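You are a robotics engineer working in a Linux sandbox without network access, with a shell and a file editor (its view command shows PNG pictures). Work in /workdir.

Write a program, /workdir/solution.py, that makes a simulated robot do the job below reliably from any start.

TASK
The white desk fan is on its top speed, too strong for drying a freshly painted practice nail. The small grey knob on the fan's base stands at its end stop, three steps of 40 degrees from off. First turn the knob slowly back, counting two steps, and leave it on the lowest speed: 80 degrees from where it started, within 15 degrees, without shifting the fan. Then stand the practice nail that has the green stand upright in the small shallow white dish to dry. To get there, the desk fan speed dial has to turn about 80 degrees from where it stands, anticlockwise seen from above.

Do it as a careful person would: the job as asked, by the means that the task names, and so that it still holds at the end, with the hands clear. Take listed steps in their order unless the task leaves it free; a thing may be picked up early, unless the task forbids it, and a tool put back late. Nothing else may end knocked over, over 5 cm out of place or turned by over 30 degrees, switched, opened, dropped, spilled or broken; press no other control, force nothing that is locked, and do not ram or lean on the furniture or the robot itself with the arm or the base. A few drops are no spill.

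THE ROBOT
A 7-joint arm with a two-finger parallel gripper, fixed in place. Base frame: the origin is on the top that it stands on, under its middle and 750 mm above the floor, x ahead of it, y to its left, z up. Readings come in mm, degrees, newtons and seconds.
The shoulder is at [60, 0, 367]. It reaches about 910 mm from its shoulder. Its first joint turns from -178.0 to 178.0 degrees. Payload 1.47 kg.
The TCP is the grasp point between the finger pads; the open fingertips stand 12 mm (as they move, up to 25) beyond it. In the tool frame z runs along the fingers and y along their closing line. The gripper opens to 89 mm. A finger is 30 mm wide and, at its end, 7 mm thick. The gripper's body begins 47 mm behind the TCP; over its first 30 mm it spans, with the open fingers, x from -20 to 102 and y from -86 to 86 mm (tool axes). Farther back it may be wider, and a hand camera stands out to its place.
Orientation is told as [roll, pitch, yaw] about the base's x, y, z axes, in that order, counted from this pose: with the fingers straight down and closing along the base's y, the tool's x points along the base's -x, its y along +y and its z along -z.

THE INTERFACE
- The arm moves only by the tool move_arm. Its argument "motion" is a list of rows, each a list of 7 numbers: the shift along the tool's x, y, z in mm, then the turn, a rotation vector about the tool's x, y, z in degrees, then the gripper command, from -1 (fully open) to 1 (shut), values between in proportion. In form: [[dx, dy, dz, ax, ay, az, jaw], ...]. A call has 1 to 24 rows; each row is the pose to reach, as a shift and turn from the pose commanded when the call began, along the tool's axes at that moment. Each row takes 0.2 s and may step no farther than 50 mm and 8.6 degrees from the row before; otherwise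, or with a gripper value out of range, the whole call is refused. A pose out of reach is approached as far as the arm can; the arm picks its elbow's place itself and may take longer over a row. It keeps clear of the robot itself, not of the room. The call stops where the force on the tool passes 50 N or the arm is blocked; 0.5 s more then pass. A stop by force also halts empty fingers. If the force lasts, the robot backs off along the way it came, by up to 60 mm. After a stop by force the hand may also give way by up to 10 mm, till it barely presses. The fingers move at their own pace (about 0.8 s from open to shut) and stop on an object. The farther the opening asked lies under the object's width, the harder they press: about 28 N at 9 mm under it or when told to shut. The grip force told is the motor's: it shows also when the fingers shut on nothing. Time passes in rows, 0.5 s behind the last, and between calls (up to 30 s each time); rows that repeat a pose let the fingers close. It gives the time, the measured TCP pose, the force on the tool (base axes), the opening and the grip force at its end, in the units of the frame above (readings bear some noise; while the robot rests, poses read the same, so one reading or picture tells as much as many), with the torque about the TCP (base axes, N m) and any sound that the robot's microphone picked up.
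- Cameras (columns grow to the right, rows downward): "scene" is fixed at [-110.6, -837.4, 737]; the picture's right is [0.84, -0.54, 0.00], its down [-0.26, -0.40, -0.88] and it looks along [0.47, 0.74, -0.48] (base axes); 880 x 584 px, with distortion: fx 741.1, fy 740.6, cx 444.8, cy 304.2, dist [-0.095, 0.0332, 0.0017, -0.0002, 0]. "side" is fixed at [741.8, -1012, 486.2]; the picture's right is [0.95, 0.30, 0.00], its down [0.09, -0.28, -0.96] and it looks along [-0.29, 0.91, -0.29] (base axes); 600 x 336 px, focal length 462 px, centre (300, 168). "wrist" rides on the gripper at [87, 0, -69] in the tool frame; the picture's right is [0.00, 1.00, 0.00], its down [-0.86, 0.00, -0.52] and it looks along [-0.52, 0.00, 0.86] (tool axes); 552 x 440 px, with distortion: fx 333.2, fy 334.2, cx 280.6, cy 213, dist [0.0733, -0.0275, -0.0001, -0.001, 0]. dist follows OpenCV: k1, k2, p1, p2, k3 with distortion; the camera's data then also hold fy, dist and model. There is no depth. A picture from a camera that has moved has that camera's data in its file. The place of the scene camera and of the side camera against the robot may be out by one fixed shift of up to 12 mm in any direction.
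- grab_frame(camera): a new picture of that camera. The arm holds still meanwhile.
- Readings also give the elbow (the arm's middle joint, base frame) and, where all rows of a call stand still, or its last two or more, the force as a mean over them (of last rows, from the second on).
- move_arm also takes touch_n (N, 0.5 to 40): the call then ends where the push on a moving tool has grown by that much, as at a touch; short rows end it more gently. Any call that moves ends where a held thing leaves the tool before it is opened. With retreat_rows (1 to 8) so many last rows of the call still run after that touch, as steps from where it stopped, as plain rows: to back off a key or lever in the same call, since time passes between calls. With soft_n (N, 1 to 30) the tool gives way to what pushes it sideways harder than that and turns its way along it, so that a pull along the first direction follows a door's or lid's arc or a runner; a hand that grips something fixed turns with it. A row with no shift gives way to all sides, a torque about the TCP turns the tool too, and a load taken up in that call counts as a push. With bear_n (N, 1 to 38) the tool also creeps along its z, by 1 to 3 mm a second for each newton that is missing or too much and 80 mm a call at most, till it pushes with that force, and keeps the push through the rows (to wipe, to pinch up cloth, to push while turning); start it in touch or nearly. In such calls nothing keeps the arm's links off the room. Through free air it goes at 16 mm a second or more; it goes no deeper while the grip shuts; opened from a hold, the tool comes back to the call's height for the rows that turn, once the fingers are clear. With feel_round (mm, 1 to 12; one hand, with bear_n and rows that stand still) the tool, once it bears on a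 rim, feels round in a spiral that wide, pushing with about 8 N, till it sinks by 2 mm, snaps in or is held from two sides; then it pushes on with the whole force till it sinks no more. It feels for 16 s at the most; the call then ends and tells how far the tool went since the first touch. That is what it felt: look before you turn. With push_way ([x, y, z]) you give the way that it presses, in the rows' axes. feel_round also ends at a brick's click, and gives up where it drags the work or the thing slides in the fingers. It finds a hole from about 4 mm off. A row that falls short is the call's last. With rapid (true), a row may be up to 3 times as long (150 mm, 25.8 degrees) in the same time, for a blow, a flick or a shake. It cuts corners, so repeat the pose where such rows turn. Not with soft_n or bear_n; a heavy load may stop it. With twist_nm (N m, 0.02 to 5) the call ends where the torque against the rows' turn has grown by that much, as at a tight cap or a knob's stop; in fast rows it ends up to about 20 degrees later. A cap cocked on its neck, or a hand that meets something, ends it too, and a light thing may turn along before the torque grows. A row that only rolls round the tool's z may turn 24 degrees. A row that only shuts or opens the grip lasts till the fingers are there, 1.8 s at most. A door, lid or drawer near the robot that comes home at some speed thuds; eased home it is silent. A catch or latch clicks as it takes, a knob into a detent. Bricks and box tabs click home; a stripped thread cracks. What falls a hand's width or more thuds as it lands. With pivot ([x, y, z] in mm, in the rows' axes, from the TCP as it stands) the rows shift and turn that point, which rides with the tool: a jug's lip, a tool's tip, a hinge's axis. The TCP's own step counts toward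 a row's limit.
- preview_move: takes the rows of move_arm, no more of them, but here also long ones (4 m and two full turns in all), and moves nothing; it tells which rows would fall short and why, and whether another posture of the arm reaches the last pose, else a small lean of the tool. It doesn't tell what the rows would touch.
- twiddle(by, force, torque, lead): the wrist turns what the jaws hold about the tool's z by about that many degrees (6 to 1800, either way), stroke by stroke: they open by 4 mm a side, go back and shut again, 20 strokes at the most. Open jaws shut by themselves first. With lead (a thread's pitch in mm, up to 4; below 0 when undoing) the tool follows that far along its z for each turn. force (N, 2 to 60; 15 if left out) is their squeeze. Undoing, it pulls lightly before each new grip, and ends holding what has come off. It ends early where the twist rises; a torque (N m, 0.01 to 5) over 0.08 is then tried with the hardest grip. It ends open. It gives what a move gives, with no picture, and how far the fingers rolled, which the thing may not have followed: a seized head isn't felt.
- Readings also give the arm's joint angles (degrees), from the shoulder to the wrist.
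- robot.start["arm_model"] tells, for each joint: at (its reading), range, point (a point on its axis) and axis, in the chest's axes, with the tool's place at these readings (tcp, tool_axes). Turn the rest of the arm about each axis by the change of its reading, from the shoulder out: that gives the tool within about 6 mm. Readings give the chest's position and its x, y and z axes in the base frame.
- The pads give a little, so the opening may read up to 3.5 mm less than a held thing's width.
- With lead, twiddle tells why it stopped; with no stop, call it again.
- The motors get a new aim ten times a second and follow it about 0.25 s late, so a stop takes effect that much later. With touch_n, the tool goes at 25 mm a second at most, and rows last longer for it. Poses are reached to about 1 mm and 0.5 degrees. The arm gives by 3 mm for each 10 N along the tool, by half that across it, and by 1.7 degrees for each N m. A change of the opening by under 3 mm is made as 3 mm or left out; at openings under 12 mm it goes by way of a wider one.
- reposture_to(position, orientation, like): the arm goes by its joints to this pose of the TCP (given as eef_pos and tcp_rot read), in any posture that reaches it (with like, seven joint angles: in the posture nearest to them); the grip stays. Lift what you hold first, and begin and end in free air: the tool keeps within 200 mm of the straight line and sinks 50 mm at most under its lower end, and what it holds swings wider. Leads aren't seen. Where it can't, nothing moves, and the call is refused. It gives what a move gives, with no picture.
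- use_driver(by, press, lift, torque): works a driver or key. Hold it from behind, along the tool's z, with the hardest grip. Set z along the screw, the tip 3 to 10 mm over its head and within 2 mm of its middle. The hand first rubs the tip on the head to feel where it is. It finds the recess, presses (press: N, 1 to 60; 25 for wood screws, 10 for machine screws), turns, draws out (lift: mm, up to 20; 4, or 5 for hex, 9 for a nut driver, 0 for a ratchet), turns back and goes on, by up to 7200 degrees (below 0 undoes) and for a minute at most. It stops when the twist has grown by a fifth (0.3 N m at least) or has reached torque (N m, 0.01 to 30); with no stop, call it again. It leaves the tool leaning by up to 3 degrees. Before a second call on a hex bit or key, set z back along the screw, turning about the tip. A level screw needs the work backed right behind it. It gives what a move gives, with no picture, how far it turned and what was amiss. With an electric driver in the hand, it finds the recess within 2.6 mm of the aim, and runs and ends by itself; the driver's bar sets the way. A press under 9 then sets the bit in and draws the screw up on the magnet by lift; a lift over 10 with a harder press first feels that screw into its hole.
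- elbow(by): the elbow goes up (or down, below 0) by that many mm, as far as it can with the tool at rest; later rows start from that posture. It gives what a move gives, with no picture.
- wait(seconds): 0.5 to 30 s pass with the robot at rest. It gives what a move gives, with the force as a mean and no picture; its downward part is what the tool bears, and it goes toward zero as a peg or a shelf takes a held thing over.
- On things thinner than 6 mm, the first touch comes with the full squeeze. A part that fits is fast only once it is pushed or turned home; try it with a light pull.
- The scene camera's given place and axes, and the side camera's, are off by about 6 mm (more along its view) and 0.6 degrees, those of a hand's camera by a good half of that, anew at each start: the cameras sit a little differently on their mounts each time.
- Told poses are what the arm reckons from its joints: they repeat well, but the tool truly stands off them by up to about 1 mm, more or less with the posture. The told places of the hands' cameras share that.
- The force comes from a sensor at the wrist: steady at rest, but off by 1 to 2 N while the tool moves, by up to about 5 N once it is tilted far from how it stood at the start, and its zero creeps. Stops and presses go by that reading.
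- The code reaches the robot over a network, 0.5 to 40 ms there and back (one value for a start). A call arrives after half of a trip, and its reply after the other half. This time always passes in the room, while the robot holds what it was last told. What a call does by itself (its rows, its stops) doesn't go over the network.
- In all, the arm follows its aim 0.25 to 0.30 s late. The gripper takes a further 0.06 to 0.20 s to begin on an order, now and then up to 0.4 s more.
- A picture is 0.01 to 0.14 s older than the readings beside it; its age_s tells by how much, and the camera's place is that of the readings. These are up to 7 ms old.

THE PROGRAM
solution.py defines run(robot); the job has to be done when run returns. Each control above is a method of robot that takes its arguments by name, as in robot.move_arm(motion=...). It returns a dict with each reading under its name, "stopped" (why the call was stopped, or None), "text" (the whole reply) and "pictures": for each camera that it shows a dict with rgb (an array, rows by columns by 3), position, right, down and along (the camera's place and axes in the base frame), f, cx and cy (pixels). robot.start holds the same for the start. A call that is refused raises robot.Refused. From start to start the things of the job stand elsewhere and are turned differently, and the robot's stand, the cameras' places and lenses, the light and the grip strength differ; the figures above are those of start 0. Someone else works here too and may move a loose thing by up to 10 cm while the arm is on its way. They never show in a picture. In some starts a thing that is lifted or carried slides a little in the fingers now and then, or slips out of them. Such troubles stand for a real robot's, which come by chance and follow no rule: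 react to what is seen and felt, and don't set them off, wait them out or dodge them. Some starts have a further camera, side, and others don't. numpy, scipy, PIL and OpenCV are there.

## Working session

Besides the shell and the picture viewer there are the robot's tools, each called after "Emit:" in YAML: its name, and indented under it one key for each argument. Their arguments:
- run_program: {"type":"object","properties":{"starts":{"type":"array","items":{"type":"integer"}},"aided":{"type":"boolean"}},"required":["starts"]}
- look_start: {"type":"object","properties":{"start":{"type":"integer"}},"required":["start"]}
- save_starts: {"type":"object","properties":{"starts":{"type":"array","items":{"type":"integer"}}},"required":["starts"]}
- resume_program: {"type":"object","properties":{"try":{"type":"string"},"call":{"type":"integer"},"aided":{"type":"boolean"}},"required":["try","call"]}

Start 0 reads:
t: 0.0
eef_pos: [455.5, -208.3, 317.5]
tcp_rot: [0.0, -0.1, -0.1]
ft_force: [0.0, 0.0, 0.0]
moment: [0.0, 0.0, 0.0]
width: 88.7
gripper_force: 0.1
joint angles: [-36.2, -3.7, 8.3, 122.7, 0.6, 60.9, 151.9]
elbow: [90.9, -13.0, 663.0]
chest position: [-0.1, -0.0, 367.1]
chest axes: [[1.0, 0.0, 0.0], [0.0, 1.0, 0.0], [0.0, 0.0, 1.0]]
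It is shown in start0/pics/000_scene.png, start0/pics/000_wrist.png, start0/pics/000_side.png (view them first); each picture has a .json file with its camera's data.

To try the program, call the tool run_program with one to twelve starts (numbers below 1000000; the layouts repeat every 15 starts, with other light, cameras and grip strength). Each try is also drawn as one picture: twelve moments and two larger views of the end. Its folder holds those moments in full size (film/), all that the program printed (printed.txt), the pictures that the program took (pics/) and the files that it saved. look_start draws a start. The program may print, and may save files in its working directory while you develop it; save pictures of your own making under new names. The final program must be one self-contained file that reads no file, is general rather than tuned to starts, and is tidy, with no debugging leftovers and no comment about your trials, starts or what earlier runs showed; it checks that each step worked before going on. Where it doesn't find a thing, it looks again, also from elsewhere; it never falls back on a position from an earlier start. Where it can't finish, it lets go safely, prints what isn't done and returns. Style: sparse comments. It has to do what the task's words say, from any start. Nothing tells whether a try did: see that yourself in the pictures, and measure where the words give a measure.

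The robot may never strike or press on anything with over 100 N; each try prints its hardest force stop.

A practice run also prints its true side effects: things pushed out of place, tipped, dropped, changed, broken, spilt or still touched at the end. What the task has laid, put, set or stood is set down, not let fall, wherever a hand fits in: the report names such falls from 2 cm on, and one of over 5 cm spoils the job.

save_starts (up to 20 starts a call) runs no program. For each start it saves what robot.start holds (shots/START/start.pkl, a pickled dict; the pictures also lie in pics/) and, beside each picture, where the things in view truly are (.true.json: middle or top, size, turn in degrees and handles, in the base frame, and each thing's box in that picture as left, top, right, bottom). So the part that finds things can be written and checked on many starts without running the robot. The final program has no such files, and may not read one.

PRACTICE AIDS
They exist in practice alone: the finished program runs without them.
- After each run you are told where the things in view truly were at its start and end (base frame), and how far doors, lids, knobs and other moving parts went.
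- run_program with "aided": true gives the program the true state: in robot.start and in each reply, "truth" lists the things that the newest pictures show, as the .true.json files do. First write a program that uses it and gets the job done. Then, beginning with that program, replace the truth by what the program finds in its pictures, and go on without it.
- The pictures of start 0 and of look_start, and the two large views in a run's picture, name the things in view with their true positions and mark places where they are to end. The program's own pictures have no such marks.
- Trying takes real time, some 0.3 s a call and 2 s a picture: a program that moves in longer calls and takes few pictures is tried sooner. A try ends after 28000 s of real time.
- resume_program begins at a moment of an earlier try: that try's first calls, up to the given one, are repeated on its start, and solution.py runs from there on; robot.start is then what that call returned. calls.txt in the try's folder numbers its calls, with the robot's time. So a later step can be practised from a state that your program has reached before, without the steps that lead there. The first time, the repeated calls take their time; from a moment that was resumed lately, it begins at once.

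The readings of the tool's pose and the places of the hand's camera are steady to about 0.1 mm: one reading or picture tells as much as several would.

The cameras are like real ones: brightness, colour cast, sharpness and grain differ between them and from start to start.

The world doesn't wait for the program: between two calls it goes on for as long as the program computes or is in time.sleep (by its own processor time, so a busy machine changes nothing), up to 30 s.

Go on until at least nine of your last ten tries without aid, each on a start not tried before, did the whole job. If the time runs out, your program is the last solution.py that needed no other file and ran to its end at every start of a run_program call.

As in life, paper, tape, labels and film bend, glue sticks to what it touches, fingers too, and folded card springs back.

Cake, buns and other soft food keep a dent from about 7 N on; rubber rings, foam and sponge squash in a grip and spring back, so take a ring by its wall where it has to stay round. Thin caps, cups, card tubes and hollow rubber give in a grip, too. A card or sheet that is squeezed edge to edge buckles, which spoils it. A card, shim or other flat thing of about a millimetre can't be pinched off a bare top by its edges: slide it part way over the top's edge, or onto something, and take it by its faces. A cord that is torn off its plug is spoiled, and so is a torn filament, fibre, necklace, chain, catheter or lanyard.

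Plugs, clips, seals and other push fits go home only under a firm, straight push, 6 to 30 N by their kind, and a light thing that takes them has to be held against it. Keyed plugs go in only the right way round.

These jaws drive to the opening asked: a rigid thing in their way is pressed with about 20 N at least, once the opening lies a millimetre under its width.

```bash
cd /workdir; ls -laR . | head -50; cat start0/pics/*.json; nproc; free -g; python3 -c "import cv2, scipy, numpy, sys; print(cv2.__version__, scipy.__version__, numpy.__version__, sys.version)"
```

```text
.:
total 16
drwxr-xr-x  4 agent agent 4096 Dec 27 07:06 .
drwxr-xr-x 22 root  root  4096 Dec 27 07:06 ..
drwxr-xr-x  2 agent agent 4096 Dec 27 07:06 pics
drwxr-xr-x  3 agent agent 4096 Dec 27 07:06 start0

./pics:
total 8
drwxr-xr-x 2 agent agent 4096 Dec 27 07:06 .
drwxr-xr-x 4 agent agent 4096 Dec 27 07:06 ..

./start0:
total 12
drwxr-xr-x 3 agent agent 4096 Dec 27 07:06 .
drwxr-xr-x 4 agent agent 4096 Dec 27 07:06 ..
drwxr-xr-x 2 agent agent 4096 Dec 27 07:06 pics

./start0/pics:
total 1172
drwxr-xr-x 2 agent agent   4096 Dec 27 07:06 .
drwxr-xr-x 3 agent agent   4096 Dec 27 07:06 ..
-rw-r--r-- 1 agent agent    273 Jan  1  1970 000_scene.json
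-rw-r--r-- 1 agent agent 663381 Jan  1  1970 000_scene.png
-rw-r--r-- 1 agent agent    196 Jan  1  1970 000_side.json
-rw-r--r-- 1 agent agent 254397 Jan  1  1970 000_side.png
-rw-r--r-- 1 agent agent    273 Jan  1  1970 000_wrist.json
-rw-r--r-- 1 agent agent 254854 Jan  1  1970 000_wrist.png
{"position": [-110.6, -837.4, 737.0], "right": [0.843, -0.5379, 0.0], "down": [-0.2566, -0.4021, -0.8789], "along": [0.4728, 0.7409, -0.477], "f": 741.1, "cx": 444.8, "cy": 304.2, "fy": 740.6, "dist": [-0.095, 0.0332, 0.0017, -0.0002, 0], "model": "radial", "age_s": 0.034}{"position": [741.8, -1012.0, 486.2], "right": [0.9541, 0.2994, 0.0], "down": [0.0863, -0.2751, -0.9575], "along": [-0.2867, 0.9136, -0.2883], "f": 461.6, "cx": 300.0, "cy": 168.0, "age_s": 0.025}{"position": [368.3, -207.7, 387.0], "right": [0.0027, 1.0, -0.0006], "down": [0.8548, -0.002, 0.5189], "along": [0.5189, -0.0019, -0.8548], "f": 333.2, "cx": 280.6, "cy": 213.0, "fy": 334.2, "dist": [0.0733, -0.0275, -0.0001, -0.001, 0], "model": "radial", "age_s": 0.047}2
               total        used        free      shared  buff/cache   available
Mem:               3           0           3           0           0           3
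Swap:              0           0           0
4.12.0 1.16.1 2.3.5 3.13.15 (main, Aug  5 2026, 12:25:43) [GCC 15.3.0]
```

View /workdir/start0/pics/000_scene.png

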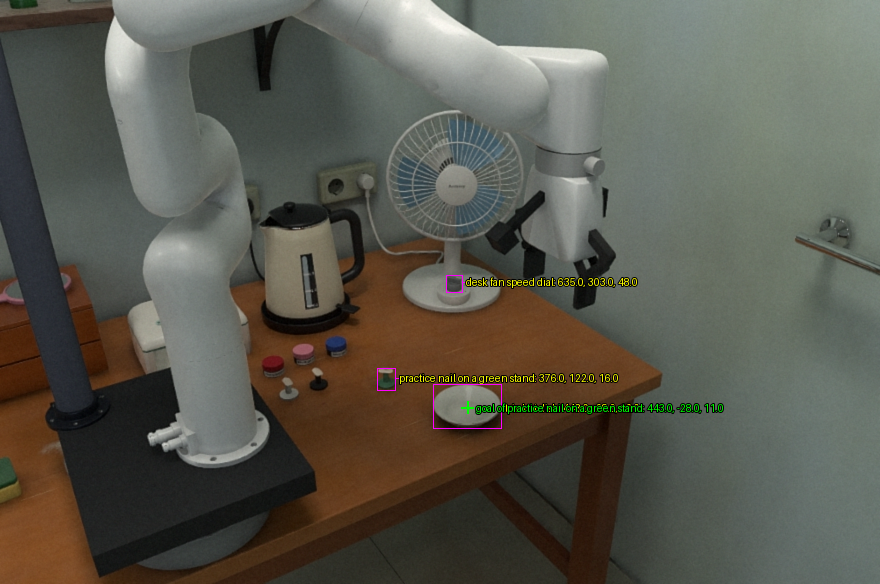

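View /workdir/start0/pics/000_wrist.png

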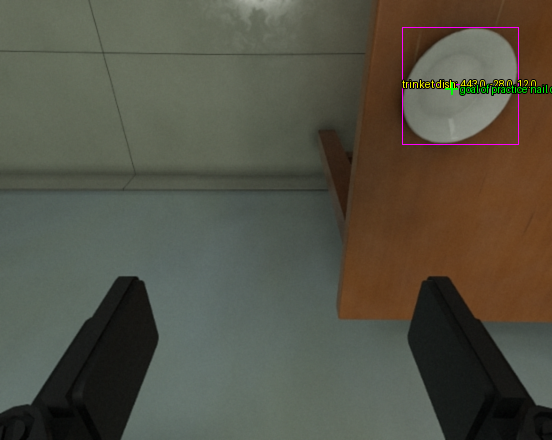

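View /workdir/start0/pics/000_side.png

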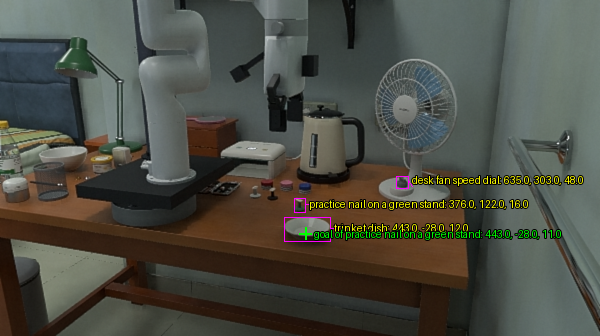

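Emit:
save_starts:
  starts: [0,1,2,3,4,5,6,7,8,9,10,11,12,13,14]

```text
shots/0: start.pkl, pics/000_scene.true.json, pics/000_wrist.true.json, pics/000_side.true.json
shots/1: start.pkl, pics/000_scene.true.json, pics/000_wrist.true.json, pics/000_side.true.json
shots/2: start.pkl, pics/000_scene.true.json, pics/000_wrist.true.json, pics/000_side.true.json
shots/3: start.pkl, pics/000_scene.true.json, pics/000_wrist.true.json, pics/000_side.true.json
shots/4: start.pkl, pics/000_scene.true.json, pics/000_wrist.true.json, pics/000_side.true.json
shots/5: start.pkl, pics/000_scene.true.json, pics/000_wrist.true.json, pics/000_side.true.json
shots/6: start.pkl, pics/000_scene.true.json, pics/000_wrist.true.json, pics/000_side.true.json
shots/7: start.pkl, pics/000_scene.true.json, pics/000_wrist.true.json, pics/000_side.true.json
shots/8: start.pkl, pics/000_scene.true.json, pics/000_wrist.true.json, pics/000_side.true.json
shots/9: start.pkl, pics/000_scene.true.json, pics/000_wrist.true.json, pics/000_side.true.json
shots/10: start.pkl, pics/000_scene.true.json, pics/000_wrist.true.json, pics/000_side.true.json
shots/11: start.pkl, pics/000_scene.true.json, pics/000_wrist.true.json, pics/000_side.true.json
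shots/12: start.pkl, pics/000_scene.true.json, pics/000_wrist.true.json, pics/000_side.true.json
shots/13: start.pkl, pics/000_scene.true.json, pics/000_wrist.true.json, pics/000_side.true.json
shots/14: start.pkl, pics/000_scene.true.json, pics/000_wrist.true.json, pics/000_side.true.json
```

```bash
cd /workdir; ls -R shots/0; cat shots/0/pics/*.true.json; python3 -c "
import pickle
s=pickle.load(open('shots/0/start.pkl','rb'))
for k,v in s.items():
    if k=='pictures':
        for c,p in v.items(): print(c,{a:(b if a!='rgb' else b.shape) for a,b in p.items()})
    else: print(k,repr(v))
"
```

```text
shots/0:
pics
start.pkl

shots/0/pics:
000_scene.json
000_scene.png
000_scene.true.json
000_side.json
000_side.png
000_side.true.json
000_wrist.json
000_wrist.png
000_wrist.true.json
{"time_s": 0.0, "things": [{"name": "desk fan speed dial", "centre": [635.0, 303.0, 48.0], "handles": [[635.0, 303.0, 46.0]], "moves": "turns", "axis": [-0.01, 0.02, -1.0], "pivot": [635.0, 303.0, 36.0], "now": 120.0, "shut_open": [0.0, 120.0], "box": [446, 275, 462, 292]}, {"name": "practice nail on a green stand", "centre": [376.0, 122.0, 16.0], "size": [32.0, 32.0, 31.0], "yaw": -36.0, "tilt": 0, "foot_top_z": [0.0, 31.0], "box": [377, 368, 395, 390]}, {"name": "trinket dish", "centre": [443.0, -28.0, 12.0], "size": [110.0, 110.0, 24.0], "yaw": 47.0, "tilt": 0, "foot_top_z": [0.0, 24.0], "box": [433, 384, 501, 428]}]}{"time_s": 0.0, "things": [{"name": "desk fan speed dial", "centre": [635.0, 303.0, 48.0], "handles": [[635.0, 303.0, 46.0]], "moves": "turns", "axis": [-0.01, 0.02, -1.0], "pivot": [635.0, 303.0, 36.0], "now": 120.0, "shut_open": [0.0, 120.0], "box": [396, 176, 408, 188]}, {"name": "practice nail on a green stand", "centre": [376.0, 122.0, 16.0], "size": [32.0, 32.0, 31.0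], "yaw": -36.0, "tilt": 0, "foot_top_z": [0.0, 31.0], "box": [294, 198, 305, 212]}, {"name": "trinket dish", "centre": [443.0, -28.0, 12.0], "size": [110.0, 110.0, 24.0], "yaw": 47.0, "tilt": 0, "foot_top_z": [0.0, 24.0], "box": [284, 217, 330, 241]}]}{"time_s": 0.0, "things": [{"name": "desk fan speed dial", "centre": [635.0, 303.0, 48.0], "handles": [[635.0, 303.0, 46.0]], "moves": "turns", "axis": [-0.01, 0.02, -1.0], "pivot": [635.0, 303.0, 36.0], "now": 120.0, "shut_open": [0.0, 120.0]}, {"name": "practice nail on a green stand", "centre": [376.0, 122.0, 16.0], "size": [32.0, 32.0, 31.0], "yaw": -36.0, "tilt": 0, "foot_top_z": [0.0, 31.0]}, {"name": "trinket dish", "centre": [443.0, -28.0, 12.0], "size": [110.0, 110.0, 24.0], "yaw": 47.0, "tilt": 0, "foot_top_z": [0.0, 24.0], "box": [402, 27, 518, 144]}]}stopped None
text 't: 0.0\neef_pos: [455.5, -208.3, 317.5]\ntcp_rot: [0.0, -0.1, -0.1]\nft_force: [0.0, 0.0, 0.0]\nmoment: [0.0, 0.0, 0.0]\nwidth: 88.7\ngripper_force: 0.1\njoint angles: [-36.2, -3.7, 8.3, 122.7, 0.6, 60.9, 151.9]\nelbow: [90.9, -13.0, 663.0]\nchest position: [-0.1, -0.0, 367.1]\nchest axes: [[1.0, 0.0, 0.0], [0.0, 1.0, 0.0], [0.0, 0.0, 1.0]]'
t 0.0
eef_pos [455.5, -208.3, 317.5]
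tcp_rot [0.0, -0.1, -0.1]
ft_force [0.0, 0.0, 0.0]
moment [0.0, 0.0, 0.0]
width 88.7
gripper_force 0.1
joint angles [-36.2, -3.7, 8.3, 122.7, 0.6, 60.9, 151.9]
elbow [90.9, -13.0, 663.0]
chest position [-0.1, -0.0, 367.1]
chest axes [[1.0, 0.0, 0.0], [0.0, 1.0, 0.0], [0.0, 0.0, 1.0]]
scene {'position': array([-110.6, -837.4,  737. ]), 'right': array([ 0.843 , -0.5379,  0.    ]), 'down': array([-0.2566, -0.4021, -0.8789]), 'along': array([ 0.4728,  0.7409, -0.477 ]), 'f': 741.1, 'cx': 444.8, 'cy': 304.2, 'fy': 740.6, 'dist': array([-0.095 ,  0.0332,  0.0017, -0.0002,  0.    ]), 'model': 'radial', 'age_s': 0.034, 'rgb': (584, 880, 3)}
wrist {'position': array([ 368.3, -207.7,  387. ]), 'right': array([ 2.7e-03,  1.0e+00, -6.0e-04]), 'down': array([ 0.8548, -0.002 ,  0.5189]), 'along': array([ 0.5189, -0.0019, -0.8548]), 'f': 333.2, 'cx': 280.6, 'cy': 213.0, 'fy': 334.2, 'dist': array([ 0.0733, -0.0275, -0.0001, -0.001 ,  0.    ]), 'model': 'radial', 'age_s': 0.047, 'rgb': (440, 552, 3)}
side {'position': array([  741.8, -1012. ,   486.2]), 'right': array([0.9541, 0.2994, 0.    ]), 'down': array([ 0.0863, -0.2751, -0.9575]), 'along': array([-0.2867,  0.9136, -0.2883]), 'f': 461.6, 'cx': 300.0, 'cy': 168.0, 'age_s': 0.025, 'rgb': (336, 600, 3)}
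arm_model {'at': [-36.2, -3.68, 8.27, 122.71, 0.61, 60.87, 151.86], 'range': [[-175.0, 175.0], [-116.0, 118.0], [-175.0, 175.0], [-3.0, 181.0], [-175.0, 175.0], [-95.0, 178.0], [-175.0, 175.0]], 'point': [[60.0, 0.0, 0.0], [60.0, 0.0, 0.0], [44.8, 11.1, 292.4], [91.1, -13.4, 295.8], [388.4, -172.1, 197.1], [388.4, -172.1, 197.1], [455.4, -208.2, 100.2]], 'axis': [[0.0, 0.0, 1.0], [0.5906, 0.8069, 0.0], [-0.0518, 0.0379, 0.9979], [0.4686, 0.8834, -0.0092], [0.77, -0.4136, -0.4858], [0.4732, 0.881, 0.0], [0.001, -0.0005, -1.0]], 'slides': [False, False, False, False, False, False, False], 'tcp': [455.6, -208.2, -49.6], 'tool_axes': [[-1.0, 0.0018, -0.001], [0.0018, 1.0, -0.0005], [0.001, -0.0005, -1.0]]}
```

```bash
cd /workdir; cat > ov.py <<'E'
import pickle,json,numpy as np,cv2
ims=[];ws=[];sd=[]
for i in range(15):
    s=pickle.load(open(f'shots/{i}/start.pkl','rb'))
    t=json.load(open(f'shots/{i}/pics/000_scene.true.json'))
    print(i,s['eef_pos'],s['tcp_rot'],list(s['pictures']),s['pictures']['scene']['position'],s['pictures']['scene']['rgb'].shape,s['pictures']['wrist']['rgb'].shape, s['chest position'])
    for th in t['things']: print('    ',{k:v for k,v in th.items() if k not in('handles','moves')})
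    ims.append(s['pictures']['scene']['rgb'])
for k in range(4):
    sub=[cv2.resize(x,(880,584)) for x in ims[4*k:4*k+4]]
    while len(sub)<4: sub.append(np.zeros_like(sub[0]))
    cv2.imwrite(f'pics/ov{k}.png',np.vstack([np.hstack(sub[:2]),np.hstack(sub[2:])])[...,::-1])
E
python3 ov.py
```

```text
0 [455.5, -208.3, 317.5] [0.0, -0.1, -0.1] ['scene', 'wrist', 'side'] [-110.6 -837.4  737. ] (584, 880, 3) (440, 552, 3) [-0.1, -0.0, 367.1]
     {'name': 'desk fan speed dial', 'centre': [635.0, 303.0, 48.0], 'axis': [-0.01, 0.02, -1.0], 'pivot': [635.0, 303.0, 36.0], 'now': 120.0, 'shut_open': [0.0, 120.0], 'box': [446, 275, 462, 292]}
     {'name': 'practice nail on a green stand', 'centre': [376.0, 122.0, 16.0], 'size': [32.0, 32.0, 31.0], 'yaw': -36.0, 'tilt': 0, 'foot_top_z': [0.0, 31.0], 'box': [377, 368, 395, 390]}
     {'name': 'trinket dish', 'centre': [443.0, -28.0, 12.0], 'size': [110.0, 110.0, 24.0], 'yaw': 47.0, 'tilt': 0, 'foot_top_z': [0.0, 24.0], 'box': [433, 384, 501, 428]}
1 [266.6, 286.7, 208.9] [-0.1, 0.0, 0.0] ['scene', 'wrist', 'side'] [ 541.8 -362.2  692.7] (584, 880, 3) (440, 552, 3) [0.1, 0.1, 366.9]
     {'name': 'desk fan speed dial', 'centre': [585.0, 303.0, 48.0], 'axis': [-0.01, 0.02, -1.0], 'pivot': [585.0, 303.0, 36.0], 'now': 120.0, 'shut_open': [0.0, 120.0], 'box': [684, 332, 713, 365]}
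     {'name': 'practice nail on a green stand', 'centre': [357.0, 201.0, 16.0], 'size': [32.0, 32.0, 31.0], 'yaw': 138.0, 'tilt': 0, 'foot_top_z': [0.0, 31.0], 'box': [477, 354, 503, 388]}
     {'name': 'trinket dish', 'centre': [315.0, 88.0, 12.0], 'size': [110.0, 110.0, 24.0], 'yaw': 177.0, 'tilt': 0, 'foot_top_z': [0.0, 24.0], 'box': [370, 386, 467, 465]}
     {'name': 'kettle lid', 'centre': [315.0, 436.0, 215.0], 'axis': [0.0, 1.0, 0.0], 'pivot': [374.0, 435.0, 215.0], 'now': -0.0, 'shut_open': [0.0, 82.0], 'box': [486, 101, 582, 152]}
     {'name': 'pink gel pot lid', 'centre': [237.0, 273.0, 19.0], 'size': [38.0, 38.0, 10.0], 'yaw': 2.0, 'tilt': 0, 'foot_top_z': [14.0, 24.0], 'box': [410, 292, 440, 317]}
     {'name': 'blue gel pot lid', 'centre': [299.0, 265.0, 19.0], 'size': [38.0, 38.0, 10.0], 'yaw': 14.0, 'tilt': 0, 'foot_top_z': [14.0, 24.0], 'box': [451, 308, 481, 334]}
     {'name': 'pink gel pot', 'centre': [237.0, 273.0, 11.0], 'size': [38.0, 38.0, 21.0], 'yaw': 2.0, 'tilt': 0, 'foot_top_z': [0.0, 21.0], 'box': [410, 309, 440, 324]}
     {'name': 'blue gel pot', 'centre': [299.0, 265.0, 11.0], 'size': [38.0, 38.0, 21.0], 'yaw': 14.0, 'tilt': 0, 'foot_top_z': [0.0, 21.0], 'box': [451, 326, 480, 341]}
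     {'name': 'kettle switch', 'centre': [367.0, 338.0, 38.0], 'axis': [0.87, 0.5, 0.0], 'pivot': [348.0, 372.0, 38.0], 'now': 0.0, 'shut_open': [0.0, 14.0], 'box': [524, 271, 548, 298]}
     {'name': 'kettle', 'centre': [343.0, 435.0, 114.0], 'size': [219.0, 156.0, 196.0], 'yaw': 0.0, 'tilt': 0, 'foot_top_z': [16.0, 212.0], 'box': [464, 108, 629, 284]}
     {'name': 'red gel pot lid', 'centre': [175.0, 265.0, 19.0], 'size': [38.0, 38.0, 10.0], 'yaw': -10.0, 'tilt': 0, 'foot_top_z': [14.0, 24.0], 'box': [366, 283, 395, 308]}
     {'name': 'sixty second key', 'centre': [117.0, 395.0, 88.0], 'axis': [0.0, 0.0, -1.0], 'now': -0.0, 'shut_open': [0.0, 2.0], 'box': [374, 187, 390, 195]}
     {'name': 'red gel pot', 'centre': [175.0, 265.0, 11.0], 'size': [38.0, 38.0, 21.0], 'yaw': -10.0, 'tilt': 0, 'foot_top_z': [0.0, 21.0], 'box': [366, 299, 395, 315]}
     {'name': 'practice nail on a black stand', 'centre': [225.0, 182.0, 16.0], 'size': [32.0, 32.0, 31.0], 'yaw': 90.0, 'tilt': 0, 'foot_top_z': [0.0, 31.0], 'box': [373, 334, 399, 367]}
     {'name': 'practice nail on a white stand', 'centre': [170.0, 182.0, 16.0], 'size': [32.0, 32.0, 31.0], 'yaw': 90.0, 'tilt': 0, 'foot_top_z': [0.0, 31.0], 'box': [335, 322, 360, 354]}
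     {'name': 'kettle base', 'centre': [312.0, 435.0, 12.0], 'size': [179.0, 179.0, 23.0], 'yaw': 0.0, 'tilt': 0, 'foot_top_z': [0.0, 23.0], 'box': [456, 225, 583, 299]}
2 [364.9, 125.9, 309.9] [0.0, 0.0, 0.2] ['scene', 'wrist', 'side'] [ 505.9 -482.2  677.3] (584, 880, 3) (440, 552, 3) [-0.1, 0.0, 367.1]
     {'name': 'desk fan speed dial', 'centre': [685.0, 303.0, 48.0], 'axis': [-0.01, 0.02, -1.0], 'pivot': [685.0, 303.0, 36.0], 'now': 120.0, 'shut_open': [0.0, 120.0], 'box': [567, 226, 590, 253]}
     {'name': 'practice nail on a green stand', 'centre': [452.0, 185.0, 16.0], 'size': [32.0, 32.0, 31.0], 'yaw': -139.0, 'tilt': 0, 'foot_top_z': [0.0, 31.0], 'box': [405, 298, 428, 326]}
     {'name': 'trinket dish', 'centre': [706.0, -74.0, 12.0], 'size': [110.0, 110.0, 24.0], 'yaw': 3.0, 'tilt': 0, 'foot_top_z': [0.0, 24.0], 'box': [584, 432, 685, 520]}
     {'name': 'practice nail on a black stand', 'centre': [325.0, 182.0, 16.0], 'size': [32.0, 32.0, 31.0], 'yaw': 90.0, 'tilt': 0, 'foot_top_z': [0.0, 31.0], 'box': [313, 296, 337, 326]}
     {'name': 'practice nail on a white stand', 'centre': [270.0, 182.0, 16.0], 'size': [32.0, 32.0, 31.0], 'yaw': 90.0, 'tilt': 0, 'foot_top_z': [0.0, 31.0], 'box': [275, 296, 298, 326]}
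     {'name': 'blue gel pot lid', 'centre': [399.0, 265.0, 19.0], 'size': [38.0, 38.0, 10.0], 'yaw': 14.0, 'tilt': 0, 'foot_top_z': [14.0, 24.0], 'box': [369, 259, 397, 281]}
     {'name': 'pink gel pot lid', 'centre': [337.0, 273.0, 19.0], 'size': [38.0, 38.0, 10.0], 'yaw': 2.0, 'tilt': 0, 'foot_top_z': [14.0, 24.0], 'box': [328, 255, 355, 277]}
     {'name': 'kettle lid', 'centre': [415.0, 436.0, 215.0], 'axis': [0.0, 1.0, 0.0], 'pivot': [474.0, 435.0, 215.0], 'now': -0.0, 'shut_open': [0.0, 82.0], 'box': [361, 70, 439, 112]}
     {'name': 'red gel pot lid', 'centre': [275.0, 265.0, 19.0], 'size': [38.0, 38.0, 10.0], 'yaw': -10.0, 'tilt': 0, 'foot_top_z': [14.0, 24.0], 'box': [285, 258, 313, 280]}
     {'name': 'blue gel pot', 'centre': [399.0, 265.0, 11.0], 'size': [38.0, 38.0, 21.0], 'yaw': 14.0, 'tilt': 0, 'foot_top_z': [0.0, 21.0], 'box': [371, 273, 397, 287]}
     {'name': 'pink gel pot', 'centre': [337.0, 273.0, 11.0], 'size': [38.0, 38.0, 21.0], 'yaw': 2.0, 'tilt': 0, 'foot_top_z': [0.0, 21.0], 'box': [329, 270, 356, 284]}
     {'name': 'red gel pot', 'centre': [275.0, 265.0, 11.0], 'size': [38.0, 38.0, 21.0], 'yaw': -10.0, 'tilt': 0, 'foot_top_z': [0.0, 21.0], 'box': [287, 272, 313, 287]}
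     {'name': 'blue case clasp button', 'centre': [194.0, 208.0, 8.0], 'axis': [-1.0, -0.04, 0.0], 'now': -0.0, 'shut_open': [0.0, 2.0], 'box': [235, 297, 240, 304]}
     {'name': 'kettle switch', 'centre': [467.0, 338.0, 38.0], 'axis': [0.87, 0.5, 0.0], 'pivot': [448.0, 372.0, 38.0], 'now': 0.0, 'shut_open': [0.0, 14.0], 'box': [418, 215, 443, 238]}
     {'name': 'blue set large clipper elastic', 'centre': [176.0, 192.0, 6.0], 'axis': [0.0, 0.0, 1.0], 'now': 2.4, 'shut_open': [0.0, 6.0], 'box': [216, 305, 229, 313]}
     {'name': 'blue set large nail clipper lever', 'centre': [176.0, 197.0, 7.0], 'axis': [-1.0, -0.04, 0.0], 'pivot': [175.0, 211.0, 8.0], 'now': -0.0, 'shut_open': [0.0, 174.0], 'box': [218, 297, 229, 318]}
3 [478.5, -237.8, 283.1] [-0.1, 0.0, 0.0] ['scene', 'wrist', 'side'] [  14.7 -507.8  760.7] (584, 880, 3) (440, 552, 3) [0.1, -0.0, 367.1]
     {'name': 'desk fan speed dial', 'centre': [585.0, 303.0, 48.0], 'axis': [-0.01, 0.02, -1.0], 'pivot': [585.0, 303.0, 36.0], 'now': 120.0, 'shut_open': [0.0, 120.0], 'box': [395, 258, 416, 280]}
     {'name': 'practice nail on a green stand', 'centre': [248.0, 112.0, 16.0], 'size': [32.0, 32.0, 31.0], 'yaw': 8.0, 'tilt': 0, 'foot_top_z': [0.0, 31.0], 'box': [275, 439, 300, 470]}
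     {'name': 'trinket dish', 'centre': [515.0, -47.0, 12.0], 'size': [110.0, 110.0, 24.0], 'yaw': 170.0, 'tilt': 0, 'foot_top_z': [0.0, 24.0], 'box': [481, 393, 563, 455]}
4 [457.5, 69.9, 314.6] [0.0, 0.0, -0.1] ['scene', 'wrist', 'side'] [ 398.2 -390.1  780.3] (584, 880, 3) (440, 552, 3) [0.0, -0.0, 367.0]
     {'name': 'desk fan speed dial', 'centre': [635.0, 303.0, 48.0], 'axis': [-0.01, 0.02, -1.0], 'pivot': [635.0, 303.0, 36.0], 'now': 120.0, 'shut_open': [0.0, 120.0], 'box': [655, 228, 680, 257]}
     {'name': 'practice nail on a green stand', 'centre': [347.0, 165.0, 16.0], 'size': [32.0, 32.0, 31.0], 'yaw': 93.0, 'tilt': 0, 'foot_top_z': [0.0, 31.0], 'box': [439, 309, 462, 340]}
     {'name': 'trinket dish', 'centre': [391.0, -16.0, 12.0], 'size': [110.0, 110.0, 24.0], 'yaw': -40.0, 'tilt': 0, 'foot_top_z': [0.0, 24.0], 'box': [428, 408, 524, 495]}
     {'name': 'desk fan vanes', 'centre': [651.0, 324.0, 266.0], 'axis': [0.49, 0.87, 0.01], 'pivot': [664.0, 347.0, 266.0], 'now': 26253.4, 'shut_open': [0.0, 180.0], 'box': [645, 18, 826, 181]}
     {'name': 'blue gel pot lid', 'centre': [349.0, 265.0, 19.0], 'size': [38.0, 38.0, 10.0], 'yaw': 14.0, 'tilt': 0, 'foot_top_z': [14.0, 24.0], 'box': [444, 252, 472, 278]}
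     {'name': 'practice nail on a black stand', 'centre': [275.0, 182.0, 16.0], 'size': [32.0, 32.0, 31.0], 'yaw': 90.0, 'tilt': 0, 'foot_top_z': [0.0, 31.0], 'box': [386, 295, 410, 326]}
     {'name': 'blue gel pot', 'centre': [349.0, 265.0, 11.0], 'size': [38.0, 38.0, 21.0], 'yaw': 14.0, 'tilt': 0, 'foot_top_z': [0.0, 21.0], 'box': [444, 269, 471, 283]}
     {'name': 'kettle switch', 'centre': [417.0, 338.0, 38.0], 'axis': [0.87, 0.5, 0.0], 'pivot': [398.0, 372.0, 38.0], 'now': 0.0, 'shut_open': [0.0, 14.0], 'box': [496, 203, 523, 230]}
     {'name': 'kettle lid', 'centre': [365.0, 436.0, 215.0], 'axis': [0.0, 1.0, 0.0], 'pivot': [424.0, 435.0, 215.0], 'now': -0.0, 'shut_open': [0.0, 82.0]}
     {'name': 'pink gel pot lid', 'centre': [287.0, 273.0, 19.0], 'size': [38.0, 38.0, 10.0], 'yaw': 2.0, 'tilt': 0, 'foot_top_z': [14.0, 24.0], 'box': [400, 245, 428, 270]}
     {'name': 'practice nail on a white stand', 'centre': [220.0, 182.0, 16.0], 'size': [32.0, 32.0, 31.0], 'yaw': 90.0, 'tilt': 0, 'foot_top_z': [0.0, 31.0], 'box': [344, 293, 369, 324]}
     {'name': 'pink gel pot', 'centre': [287.0, 273.0, 11.0], 'size': [38.0, 38.0, 21.0], 'yaw': 2.0, 'tilt': 0, 'foot_top_z': [0.0, 21.0], 'box': [401, 261, 428, 276]}
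     {'name': 'desk fan', 'centre': [671.0, 361.0, 201.0], 'size': [268.0, 220.0, 399.0], 'yaw': -30.0, 'tilt': 1, 'foot_top_z': [-2.0, 403.0], 'box': [605, -9, 849, 293]}
     {'name': 'red gel pot lid', 'centre': [225.0, 265.0, 19.0], 'size': [38.0, 38.0, 10.0], 'yaw': -10.0, 'tilt': 0, 'foot_top_z': [14.0, 24.0], 'box': [355, 246, 383, 272]}
     {'name': 'red gel pot', 'centre': [225.0, 265.0, 11.0], 'size': [38.0, 38.0, 21.0], 'yaw': -10.0, 'tilt': 0, 'foot_top_z': [0.0, 21.0], 'box': [356, 262, 383, 278]}
     {'name': 'kettle', 'centre': [393.0, 435.0, 114.0], 'size': [219.0, 156.0, 196.0], 'yaw': 0.0, 'tilt': 0, 'foot_top_z': [16.0, 212.0], 'box': [423, 95, 540, 218]}
5 [524.4, -100.7, 256.9] [0.0, 0.0, 0.0] ['scene', 'wrist', 'side'] [ 245.4 -464.5  683.6] (584, 880, 3) (440, 552, 3) [-0.0, 0.1, 366.9]
     {'name': 'desk fan speed dial', 'centre': [585.0, 303.0, 48.0], 'axis': [-0.01, 0.02, -1.0], 'pivot': [585.0, 303.0, 36.0], 'now': 120.0, 'shut_open': [0.0, 120.0], 'box': [471, 225, 494, 251]}
     {'name': 'practice nail on a green stand', 'centre': [310.0, 165.0, 16.0], 'size': [32.0, 32.0, 31.0], 'yaw': -163.0, 'tilt': 0, 'foot_top_z': [0.0, 31.0], 'box': [303, 355, 330, 387]}
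     {'name': 'trinket dish', 'centre': [624.0, 2.0, 12.0], 'size': [110.0, 110.0, 24.0], 'yaw': 106.0, 'tilt': 0, 'foot_top_z': [0.0, 24.0], 'box': [563, 360, 656, 432]}
     {'name': 'desk fan vanes', 'centre': [601.0, 324.0, 266.0], 'axis': [0.49, 0.87, 0.01], 'pivot': [614.0, 347.0, 266.0], 'now': 27392.0, 'shut_open': [0.0, 180.0], 'box': [404, 78, 557, 168]}
6 [256.9, 267.8, 239.5] [-0.1, 0.0, 0.0] ['scene', 'wrist', 'side'] [ 554.1 -327.9  784.1] (584, 880, 3) (440, 552, 3) [-0.1, -0.1, 367.1]
     {'name': 'desk fan speed dial', 'centre': [635.0, 303.0, 48.0], 'axis': [-0.01, 0.02, -1.0], 'pivot': [635.0, 303.0, 36.0], 'now': 120.0, 'shut_open': [0.0, 120.0], 'box': [686, 324, 713, 355]}
     {'name': 'practice nail on a green stand', 'centre': [399.0, 191.0, 16.0], 'size': [32.0, 32.0, 31.0], 'yaw': 99.0, 'tilt': 0, 'foot_top_z': [0.0, 31.0], 'box': [484, 341, 507, 372]}
     {'name': 'trinket dish', 'centre': [313.0, 35.0, 12.0], 'size': [110.0, 110.0, 24.0], 'yaw': -71.0, 'tilt': 0, 'foot_top_z': [0.0, 24.0], 'box': [335, 385, 426, 465]}
     {'name': 'kettle lid', 'centre': [365.0, 436.0, 215.0], 'axis': [0.0, 1.0, 0.0], 'pivot': [424.0, 435.0, 215.0], 'now': -0.0, 'shut_open': [0.0, 82.0], 'box': [508, 91, 600, 148]}
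     {'name': 'sixty second key', 'centre': [167.0, 395.0, 88.0], 'axis': [0.0, 0.0, -1.0], 'now': -0.0, 'shut_open': [0.0, 2.0]}
     {'name': 'pink gel pot lid', 'centre': [287.0, 273.0, 19.0], 'size': [38.0, 38.0, 10.0], 'yaw': 2.0, 'tilt': 0, 'foot_top_z': [14.0, 24.0], 'box': [431, 272, 458, 296]}
     {'name': 'red gel pot lid', 'centre': [225.0, 265.0, 19.0], 'size': [38.0, 38.0, 10.0], 'yaw': -10.0, 'tilt': 0, 'foot_top_z': [14.0, 24.0], 'box': [388, 261, 416, 286]}
     {'name': 'pink gel pot', 'centre': [287.0, 273.0, 11.0], 'size': [38.0, 38.0, 21.0], 'yaw': 2.0, 'tilt': 0, 'foot_top_z': [0.0, 21.0], 'box': [431, 288, 458, 302]}
     {'name': 'red gel pot', 'centre': [225.0, 265.0, 11.0], 'size': [38.0, 38.0, 21.0], 'yaw': -10.0, 'tilt': 0, 'foot_top_z': [0.0, 21.0], 'box': [389, 279, 416, 292]}
     {'name': 'blue gel pot lid', 'centre': [349.0, 265.0, 19.0], 'size': [38.0, 38.0, 10.0], 'yaw': 14.0, 'tilt': 0, 'foot_top_z': [14.0, 24.0], 'box': [469, 289, 497, 315]}
     {'name': 'practice nail on a black stand', 'centre': [275.0, 182.0, 16.0], 'size': [32.0, 32.0, 31.0], 'yaw': 90.0, 'tilt': 0, 'foot_top_z': [0.0, 31.0], 'box': [396, 315, 420, 345]}
     {'name': 'practice nail on a white stand', 'centre': [220.0, 182.0, 16.0], 'size': [32.0, 32.0, 31.0], 'yaw': 90.0, 'tilt': 0, 'foot_top_z': [0.0, 31.0], 'box': [360, 302, 384, 331]}
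     {'name': 'blue gel pot', 'centre': [349.0, 265.0, 11.0], 'size': [38.0, 38.0, 21.0], 'yaw': 14.0, 'tilt': 0, 'foot_top_z': [0.0, 21.0], 'box': [469, 306, 496, 321]}
     {'name': 'kettle', 'centre': [393.0, 435.0, 114.0], 'size': [219.0, 156.0, 196.0], 'yaw': 0.0, 'tilt': 0, 'foot_top_z': [16.0, 212.0], 'box': [482, 96, 643, 265]}
     {'name': 'blue case clasp button', 'centre': [144.0, 208.0, 8.0], 'axis': [-1.0, -0.04, 0.0], 'now': -0.0, 'shut_open': [0.0, 2.0], 'box': [330, 284, 337, 291]}
     {'name': 'kettle switch', 'centre': [417.0, 338.0, 38.0], 'axis': [0.87, 0.5, 0.0], 'pivot': [398.0, 372.0, 38.0], 'now': 0.0, 'shut_open': [0.0, 14.0], 'box': [539, 254, 560, 281]}
7 [477.1, -239.8, 305.2] [0.0, 0.0, 0.0] ['scene', 'wrist', 'side'] [  41.4 -519.8  749.2] (584, 880, 3) (440, 552, 3) [0.1, 0.1, 366.9]
     {'name': 'desk fan speed dial', 'centre': [685.0, 303.0, 48.0], 'axis': [-0.01, 0.02, -1.0], 'pivot': [685.0, 303.0, 36.0], 'now': 120.0, 'shut_open': [0.0, 120.0], 'box': [498, 167, 518, 187]}
     {'name': 'practice nail on a green stand', 'centre': [370.0, 105.0, 16.0], 'size': [32.0, 32.0, 31.0], 'yaw': 125.0, 'tilt': 0, 'foot_top_z': [0.0, 31.0], 'box': [392, 322, 415, 349]}
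     {'name': 'trinket dish', 'centre': [301.0, -23.0, 12.0], 'size': [110.0, 110.0, 24.0], 'yaw': -99.0, 'tilt': 0, 'foot_top_z': [0.0, 24.0], 'box': [360, 380, 450, 451]}
8 [525.6, -94.7, 257.5] [0.0, 0.0, 0.1] ['scene', 'wrist', 'side'] [ 649.1 -817.4  759.3] (584, 880, 3) (440, 552, 3) [-0.1, -0.1, 367.1]
     {'name': 'desk fan speed dial', 'centre': [635.0, 303.0, 48.0], 'axis': [-0.01, 0.02, -1.0], 'pivot': [635.0, 303.0, 36.0], 'now': 120.0, 'shut_open': [0.0, 120.0], 'box': [593, 309, 612, 331]}
     {'name': 'practice nail on a green stand', 'centre': [376.0, 162.0, 16.0], 'size': [32.0, 32.0, 31.0], 'yaw': -35.0, 'tilt': 0, 'foot_top_z': [0.0, 31.0], 'box': [429, 346, 448, 370]}
     {'name': 'trinket dish', 'centre': [554.0, 114.0, 12.0], 'size': [110.0, 110.0, 24.0], 'yaw': 76.0, 'tilt': 0, 'foot_top_z': [0.0, 24.0], 'box': [504, 367, 573, 413]}
     {'name': 'desk fan vanes', 'centre': [651.0, 324.0, 266.0], 'axis': [0.49, 0.87, 0.01], 'pivot': [664.0, 347.0, 266.0], 'now': 26548.6, 'shut_open': [0.0, 180.0], 'box': [566, 132, 698, 271]}
     {'name': 'practice nail on a black stand', 'centre': [275.0, 182.0, 16.0], 'size': [32.0, 32.0, 31.0], 'yaw': 90.0, 'tilt': 0, 'foot_top_z': [0.0, 31.0], 'box': [377, 331, 395, 354]}
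9 [409.1, -208.6, 303.4] [0.0, 0.0, -0.1] ['scene', 'wrist', 'side'] [ 624.  -551.9  688.2] (584, 880, 3) (440, 552, 3) [0.1, -0.2, 367.0]
     {'name': 'desk fan speed dial', 'centre': [685.0, 303.0, 48.0], 'axis': [-0.01, 0.02, -1.0], 'pivot': [685.0, 303.0, 36.0], 'now': 120.0, 'shut_open': [0.0, 120.0], 'box': [657, 274, 681, 302]}
     {'name': 'practice nail on a green stand', 'centre': [405.0, 82.0, 16.0], 'size': [32.0, 32.0, 31.0], 'yaw': -41.0, 'tilt': 0, 'foot_top_z': [0.0, 31.0], 'box': [419, 358, 444, 390]}
     {'name': 'trinket dish', 'centre': [619.0, 77.0, 12.0], 'size': [110.0, 110.0, 24.0], 'yaw': 55.0, 'tilt': 0, 'foot_top_z': [0.0, 24.0], 'box': [554, 373, 645, 441]}
10 [246.1, 405.5, 231.9] [0.0, 0.0, 0.0] ['scene', 'wrist', 'side'] [ 614.4 -448.7  600.9] (584, 880, 3) (440, 552, 3) [-0.1, -0.1, 367.0]
     {'name': 'desk fan speed dial', 'centre': [635.0, 303.0, 48.0], 'axis': [-0.01, 0.02, -1.0], 'pivot': [635.0, 303.0, 36.0], 'now': 120.0, 'shut_open': [0.0, 120.0], 'box': [694, 307, 722, 340]}
     {'name': 'practice nail on a green stand', 'centre': [384.0, 136.0, 16.0], 'size': [32.0, 32.0, 31.0], 'yaw': 143.0, 'tilt': 0, 'foot_top_z': [0.0, 31.0], 'box': [447, 360, 475, 395]}
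     {'name': 'trinket dish', 'centre': [399.0, -7.0, 12.0], 'size': [110.0, 110.0, 24.0], 'yaw': 12.0, 'tilt': 0, 'foot_top_z': [0.0, 24.0], 'box': [365, 423, 475, 508]}
     {'name': 'kettle lid', 'centre': [365.0, 436.0, 215.0], 'axis': [0.0, 1.0, 0.0], 'pivot': [424.0, 435.0, 215.0], 'now': -0.0, 'shut_open': [0.0, 82.0], 'box': [493, 89, 586, 133]}
     {'name': 'sixty second key', 'centre': [167.0, 395.0, 88.0], 'axis': [0.0, 0.0, -1.0], 'now': -0.0, 'shut_open': [0.0, 2.0], 'box': [382, 181, 397, 189]}
     {'name': 'kettle', 'centre': [393.0, 435.0, 114.0], 'size': [219.0, 156.0, 196.0], 'yaw': 0.0, 'tilt': 0, 'foot_top_z': [16.0, 212.0], 'box': [470, 100, 633, 273]}
     {'name': 'nail lamp', 'centre': [120.0, 425.0, 44.0], 'size': [190.0, 160.0, 88.0], 'yaw': 0.0, 'tilt': 0, 'foot_top_z': [0.0, 88.0], 'box': [291, 146, 442, 260]}
     {'name': 'thirty second key', 'centre': [73.0, 395.0, 88.0], 'axis': [0.0, 0.0, -1.0], 'now': -0.0, 'shut_open': [0.0, 2.0], 'box': [326, 169, 341, 177]}
     {'name': 'nail lamp plug', 'centre': [249.0, 638.0, 180.0], 'size': [36.0, 36.0, 58.0], 'yaw': 0.0, 'tilt': 90, 'foot_top_z': [162.0, 198.0], 'box': [489, 66, 515, 103]}
     {'name': 'kettle plug', 'centre': [320.0, 638.0, 180.0], 'size': [36.0, 36.0, 58.0], 'yaw': 0.0, 'tilt': 90, 'foot_top_z': [162.0, 198.0], 'box': [532, 73, 558, 97]}
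     {'name': 'pink gel pot lid', 'centre': [287.0, 273.0, 19.0], 'size': [38.0, 38.0, 10.0], 'yaw': 2.0, 'tilt': 0, 'foot_top_z': [14.0, 24.0], 'box': [417, 278, 447, 301]}
     {'name': 'kettle base', 'centre': [362.0, 435.0, 12.0], 'size': [179.0, 179.0, 23.0], 'yaw': 0.0, 'tilt': 0, 'foot_top_z': [0.0, 23.0], 'box': [462, 222, 588, 288]}
     {'name': 'red gel pot lid', 'centre': [225.0, 265.0, 19.0], 'size': [38.0, 38.0, 10.0], 'yaw': -10.0, 'tilt': 0, 'foot_top_z': [14.0, 24.0], 'box': [373, 271, 402, 294]}
     {'name': 'pink gel pot', 'centre': [287.0, 273.0, 11.0], 'size': [38.0, 38.0, 21.0], 'yaw': 2.0, 'tilt': 0, 'foot_top_z': [0.0, 21.0], 'box': [417, 295, 447, 309]}
     {'name': 'red gel pot', 'centre': [225.0, 265.0, 11.0], 'size': [38.0, 38.0, 21.0], 'yaw': -10.0, 'tilt': 0, 'foot_top_z': [0.0, 21.0], 'box': [373, 287, 402, 301]}
     {'name': 'kettle switch', 'centre': [417.0, 338.0, 38.0], 'axis': [0.87, 0.5, 0.0], 'pivot': [398.0, 372.0, 38.0], 'now': 0.0, 'shut_open': [0.0, 14.0], 'box': [531, 258, 555, 282]}
11 [218.8, 347.7, 218.2] [0.0, 0.0, -0.1] ['scene', 'wrist', 'side'] [ 542.3 -438.5  600.1] (584, 880, 3) (440, 552, 3) [0.0, -0.0, 367.2]
     {'name': 'desk fan speed dial', 'centre': [635.0, 303.0, 48.0], 'axis': [-0.01, 0.02, -1.0], 'pivot': [635.0, 303.0, 36.0], 'now': 120.0, 'shut_open': [0.0, 120.0], 'box': [614, 267, 641, 298]}
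     {'name': 'practice nail on a green stand', 'centre': [450.0, 181.0, 16.0], 'size': [32.0, 32.0, 31.0], 'yaw': -78.0, 'tilt': 0, 'foot_top_z': [0.0, 31.0], 'box': [451, 331, 478, 366]}
     {'name': 'trinket dish', 'centre': [595.0, 23.0, 12.0], 'size': [110.0, 110.0, 24.0], 'yaw': 119.0, 'tilt': 0, 'foot_top_z': [0.0, 24.0], 'box': [526, 425, 638, 515]}
     {'name': 'sixty second key', 'centre': [167.0, 395.0, 88.0], 'axis': [0.0, 0.0, -1.0], 'now': -0.0, 'shut_open': [0.0, 2.0], 'box': [285, 176, 301, 184]}
     {'name': 'kettle lid', 'centre': [365.0, 436.0, 215.0], 'axis': [0.0, 1.0, 0.0], 'pivot': [424.0, 435.0, 215.0], 'now': -0.0, 'shut_open': [0.0, 82.0], 'box': [395, 71, 487, 115]}
     {'name': 'thirty second key', 'centre': [73.0, 395.0, 88.0], 'axis': [0.0, 0.0, -1.0], 'now': -0.0, 'shut_open': [0.0, 2.0], 'box': [223, 170, 239, 178]}
     {'name': 'nail lamp', 'centre': [120.0, 425.0, 44.0], 'size': [190.0, 160.0, 88.0], 'yaw': 0.0, 'tilt': 0, 'foot_top_z': [0.0, 88.0], 'box': [189, 142, 347, 256]}
     {'name': 'red gel pot lid', 'centre': [225.0, 265.0, 19.0], 'size': [38.0, 38.0, 10.0], 'yaw': -10.0, 'tilt': 0, 'foot_top_z': [14.0, 24.0], 'box': [291, 268, 322, 292]}
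     {'name': 'pink gel pot lid', 'centre': [287.0, 273.0, 19.0], 'size': [38.0, 38.0, 10.0], 'yaw': 2.0, 'tilt': 0, 'foot_top_z': [14.0, 24.0], 'box': [338, 270, 369, 294]}
     {'name': 'red gel pot', 'centre': [225.0, 265.0, 11.0], 'size': [38.0, 38.0, 21.0], 'yaw': -10.0, 'tilt': 0, 'foot_top_z': [0.0, 21.0], 'box': [292, 283, 323, 300]}
     {'name': 'pink gel pot', 'centre': [287.0, 273.0, 11.0], 'size': [38.0, 38.0, 21.0], 'yaw': 2.0, 'tilt': 0, 'foot_top_z': [0.0, 21.0], 'box': [339, 286, 369, 302]}
     {'name': 'kettle', 'centre': [393.0, 435.0, 114.0], 'size': [219.0, 156.0, 196.0], 'yaw': 0.0, 'tilt': 0, 'foot_top_z': [16.0, 212.0], 'box': [374, 83, 536, 253]}
     {'name': 'blue gel pot lid', 'centre': [349.0, 265.0, 19.0], 'size': [38.0, 38.0, 10.0], 'yaw': 14.0, 'tilt': 0, 'foot_top_z': [14.0, 24.0], 'box': [383, 280, 414, 304]}
     {'name': 'ear pick', 'centre': [100.0, 295.0, 1.0], 'size': [63.0, 4.0, 1.0], 'yaw': -15.0, 'tilt': 0, 'foot_top_z': [0.0, 1.0], 'box': [221, 264, 249, 273]}
     {'name': 'blue gel pot', 'centre': [349.0, 265.0, 11.0], 'size': [38.0, 38.0, 21.0], 'yaw': 14.0, 'tilt': 0, 'foot_top_z': [0.0, 21.0], 'box': [384, 297, 414, 312]}
     {'name': 'blue case clasp button', 'centre': [144.0, 208.0, 8.0], 'axis': [-1.0, -0.04, 0.0], 'now': -0.0, 'shut_open': [0.0, 2.0], 'box': [229, 302, 236, 310]}
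12 [429.2, -172.9, 301.1] [0.0, 0.0, 0.0] ['scene', 'wrist', 'side'] [ 563.9 -606.1  550.6] (584, 880, 3) (440, 552, 3) [-0.1, -0.2, 366.9]
     {'name': 'desk fan speed dial', 'centre': [635.0, 303.0, 48.0], 'axis': [-0.01, 0.02, -1.0], 'pivot': [635.0, 303.0, 36.0], 'now': 120.0, 'shut_open': [0.0, 120.0], 'box': [603, 281, 627, 309]}
     {'name': 'practice nail on a green stand', 'centre': [357.0, 183.0, 16.0], 'size': [32.0, 32.0, 31.0], 'yaw': 44.0, 'tilt': 0, 'foot_top_z': [0.0, 31.0], 'box': [388, 331, 412, 360]}
     {'name': 'trinket dish', 'centre': [676.0, 12.0, 12.0], 'size': [110.0, 110.0, 24.0], 'yaw': 38.0, 'tilt': 0, 'foot_top_z': [0.0, 24.0], 'box': [604, 420, 710, 492]}
13 [461.0, -41.9, 282.3] [0.0, -0.1, 0.0] ['scene', 'wrist', 'side'] [ 767.2 -315.6  741.2] (584, 880, 3) (440, 552, 3) [-0.0, -0.1, 366.8]
     {'name': 'desk fan speed dial', 'centre': [635.0, 303.0, 48.0], 'axis': [-0.01, 0.02, -1.0], 'pivot': [635.0, 303.0, 36.0], 'now': 120.0, 'shut_open': [0.0, 120.0], 'box': [600, 255, 624, 284]}
     {'name': 'practice nail on a green stand', 'centre': [387.0, 188.0, 16.0], 'size': [32.0, 32.0, 31.0], 'yaw': 112.0, 'tilt': 0, 'foot_top_z': [0.0, 31.0], 'box': [401, 255, 424, 285]}
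     {'name': 'trinket dish', 'centre': [697.0, -24.0, 12.0], 'size': [110.0, 110.0, 24.0], 'yaw': 175.0, 'tilt': 0, 'foot_top_z': [0.0, 24.0], 'box': [492, 455, 593, 552]}
     {'name': 'practice nail on a black stand', 'centre': [275.0, 182.0, 16.0], 'size': [32.0, 32.0, 31.0], 'yaw': 90.0, 'tilt': 0, 'foot_top_z': [0.0, 31.0], 'box': [336, 238, 358, 256]}
     {'name': 'desk fan vanes', 'centre': [651.0, 324.0, 266.0], 'axis': [0.49, 0.87, 0.01], 'pivot': [664.0, 347.0, 266.0], 'now': 26632.9, 'shut_open': [0.0, 180.0], 'box': [595, 31, 758, 229]}
     {'name': 'blue gel pot lid', 'centre': [349.0, 265.0, 19.0], 'size': [38.0, 38.0, 10.0], 'yaw': 14.0, 'tilt': 0, 'foot_top_z': [14.0, 24.0], 'box': [407, 213, 432, 236]}
     {'name': 'blue gel pot', 'centre': [349.0, 265.0, 11.0], 'size': [38.0, 38.0, 21.0], 'yaw': 14.0, 'tilt': 0, 'foot_top_z': [0.0, 21.0], 'box': [407, 229, 432, 241]}
     {'name': 'practice nail on a white stand', 'centre': [220.0, 182.0, 16.0], 'size': [32.0, 32.0, 31.0], 'yaw': 90.0, 'tilt': 0, 'foot_top_z': [0.0, 31.0]}
     {'name': 'pink gel pot lid', 'centre': [287.0, 273.0, 19.0], 'size': [38.0, 38.0, 10.0], 'yaw': 2.0, 'tilt': 0, 'foot_top_z': [14.0, 24.0], 'box': [376, 195, 401, 217]}
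14 [452.7, -95.1, 268.6] [0.1, 0.0, 0.1] ['scene', 'wrist', 'side'] [ 750.7 -740.5  849.1] (584, 880, 3) (440, 552, 3) [0.1, 0.1, 366.9]
     {'name': 'desk fan speed dial', 'centre': [685.0, 303.0, 48.0], 'axis': [-0.01, 0.02, -1.0], 'pivot': [685.0, 303.0, 36.0], 'now': 120.0, 'shut_open': [0.0, 120.0], 'box': [625, 332, 645, 355]}
     {'name': 'practice nail on a green stand', 'centre': [461.0, 286.0, 16.0], 'size': [32.0, 32.0, 31.0], 'yaw': 178.0, 'tilt': 0, 'foot_top_z': [0.0, 31.0], 'box': [500, 326, 518, 346]}
     {'name': 'trinket dish', 'centre': [410.0, -2.0, 12.0], 'size': [110.0, 110.0, 24.0], 'yaw': 22.0, 'tilt': 0, 'foot_top_z': [0.0, 24.0], 'box': [386, 405, 455, 456]}
     {'name': 'practice nail on a black stand', 'centre': [325.0, 182.0, 16.0], 'size': [32.0, 32.0, 31.0], 'yaw': 90.0, 'tilt': 0, 'foot_top_z': [0.0, 31.0], 'box': [411, 340, 428, 363]}
     {'name': 'practice nail on a white stand', 'centre': [270.0, 182.0, 16.0], 'size': [32.0, 32.0, 31.0], 'yaw': 90.0, 'tilt': 0, 'foot_top_z': [0.0, 31.0]}
     {'name': 'blue gel pot lid', 'centre': [399.0, 265.0, 19.0], 'size': [38.0, 38.0, 10.0], 'yaw': 14.0, 'tilt': 0, 'foot_top_z': [14.0, 24.0], 'box': [463, 324, 484, 341]}
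     {'name': 'blue gel pot', 'centre': [399.0, 265.0, 11.0], 'size': [38.0, 38.0, 21.0], 'yaw': 14.0, 'tilt': 0, 'foot_top_z': [0.0, 21.0], 'box': [463, 336, 484, 346]}
```

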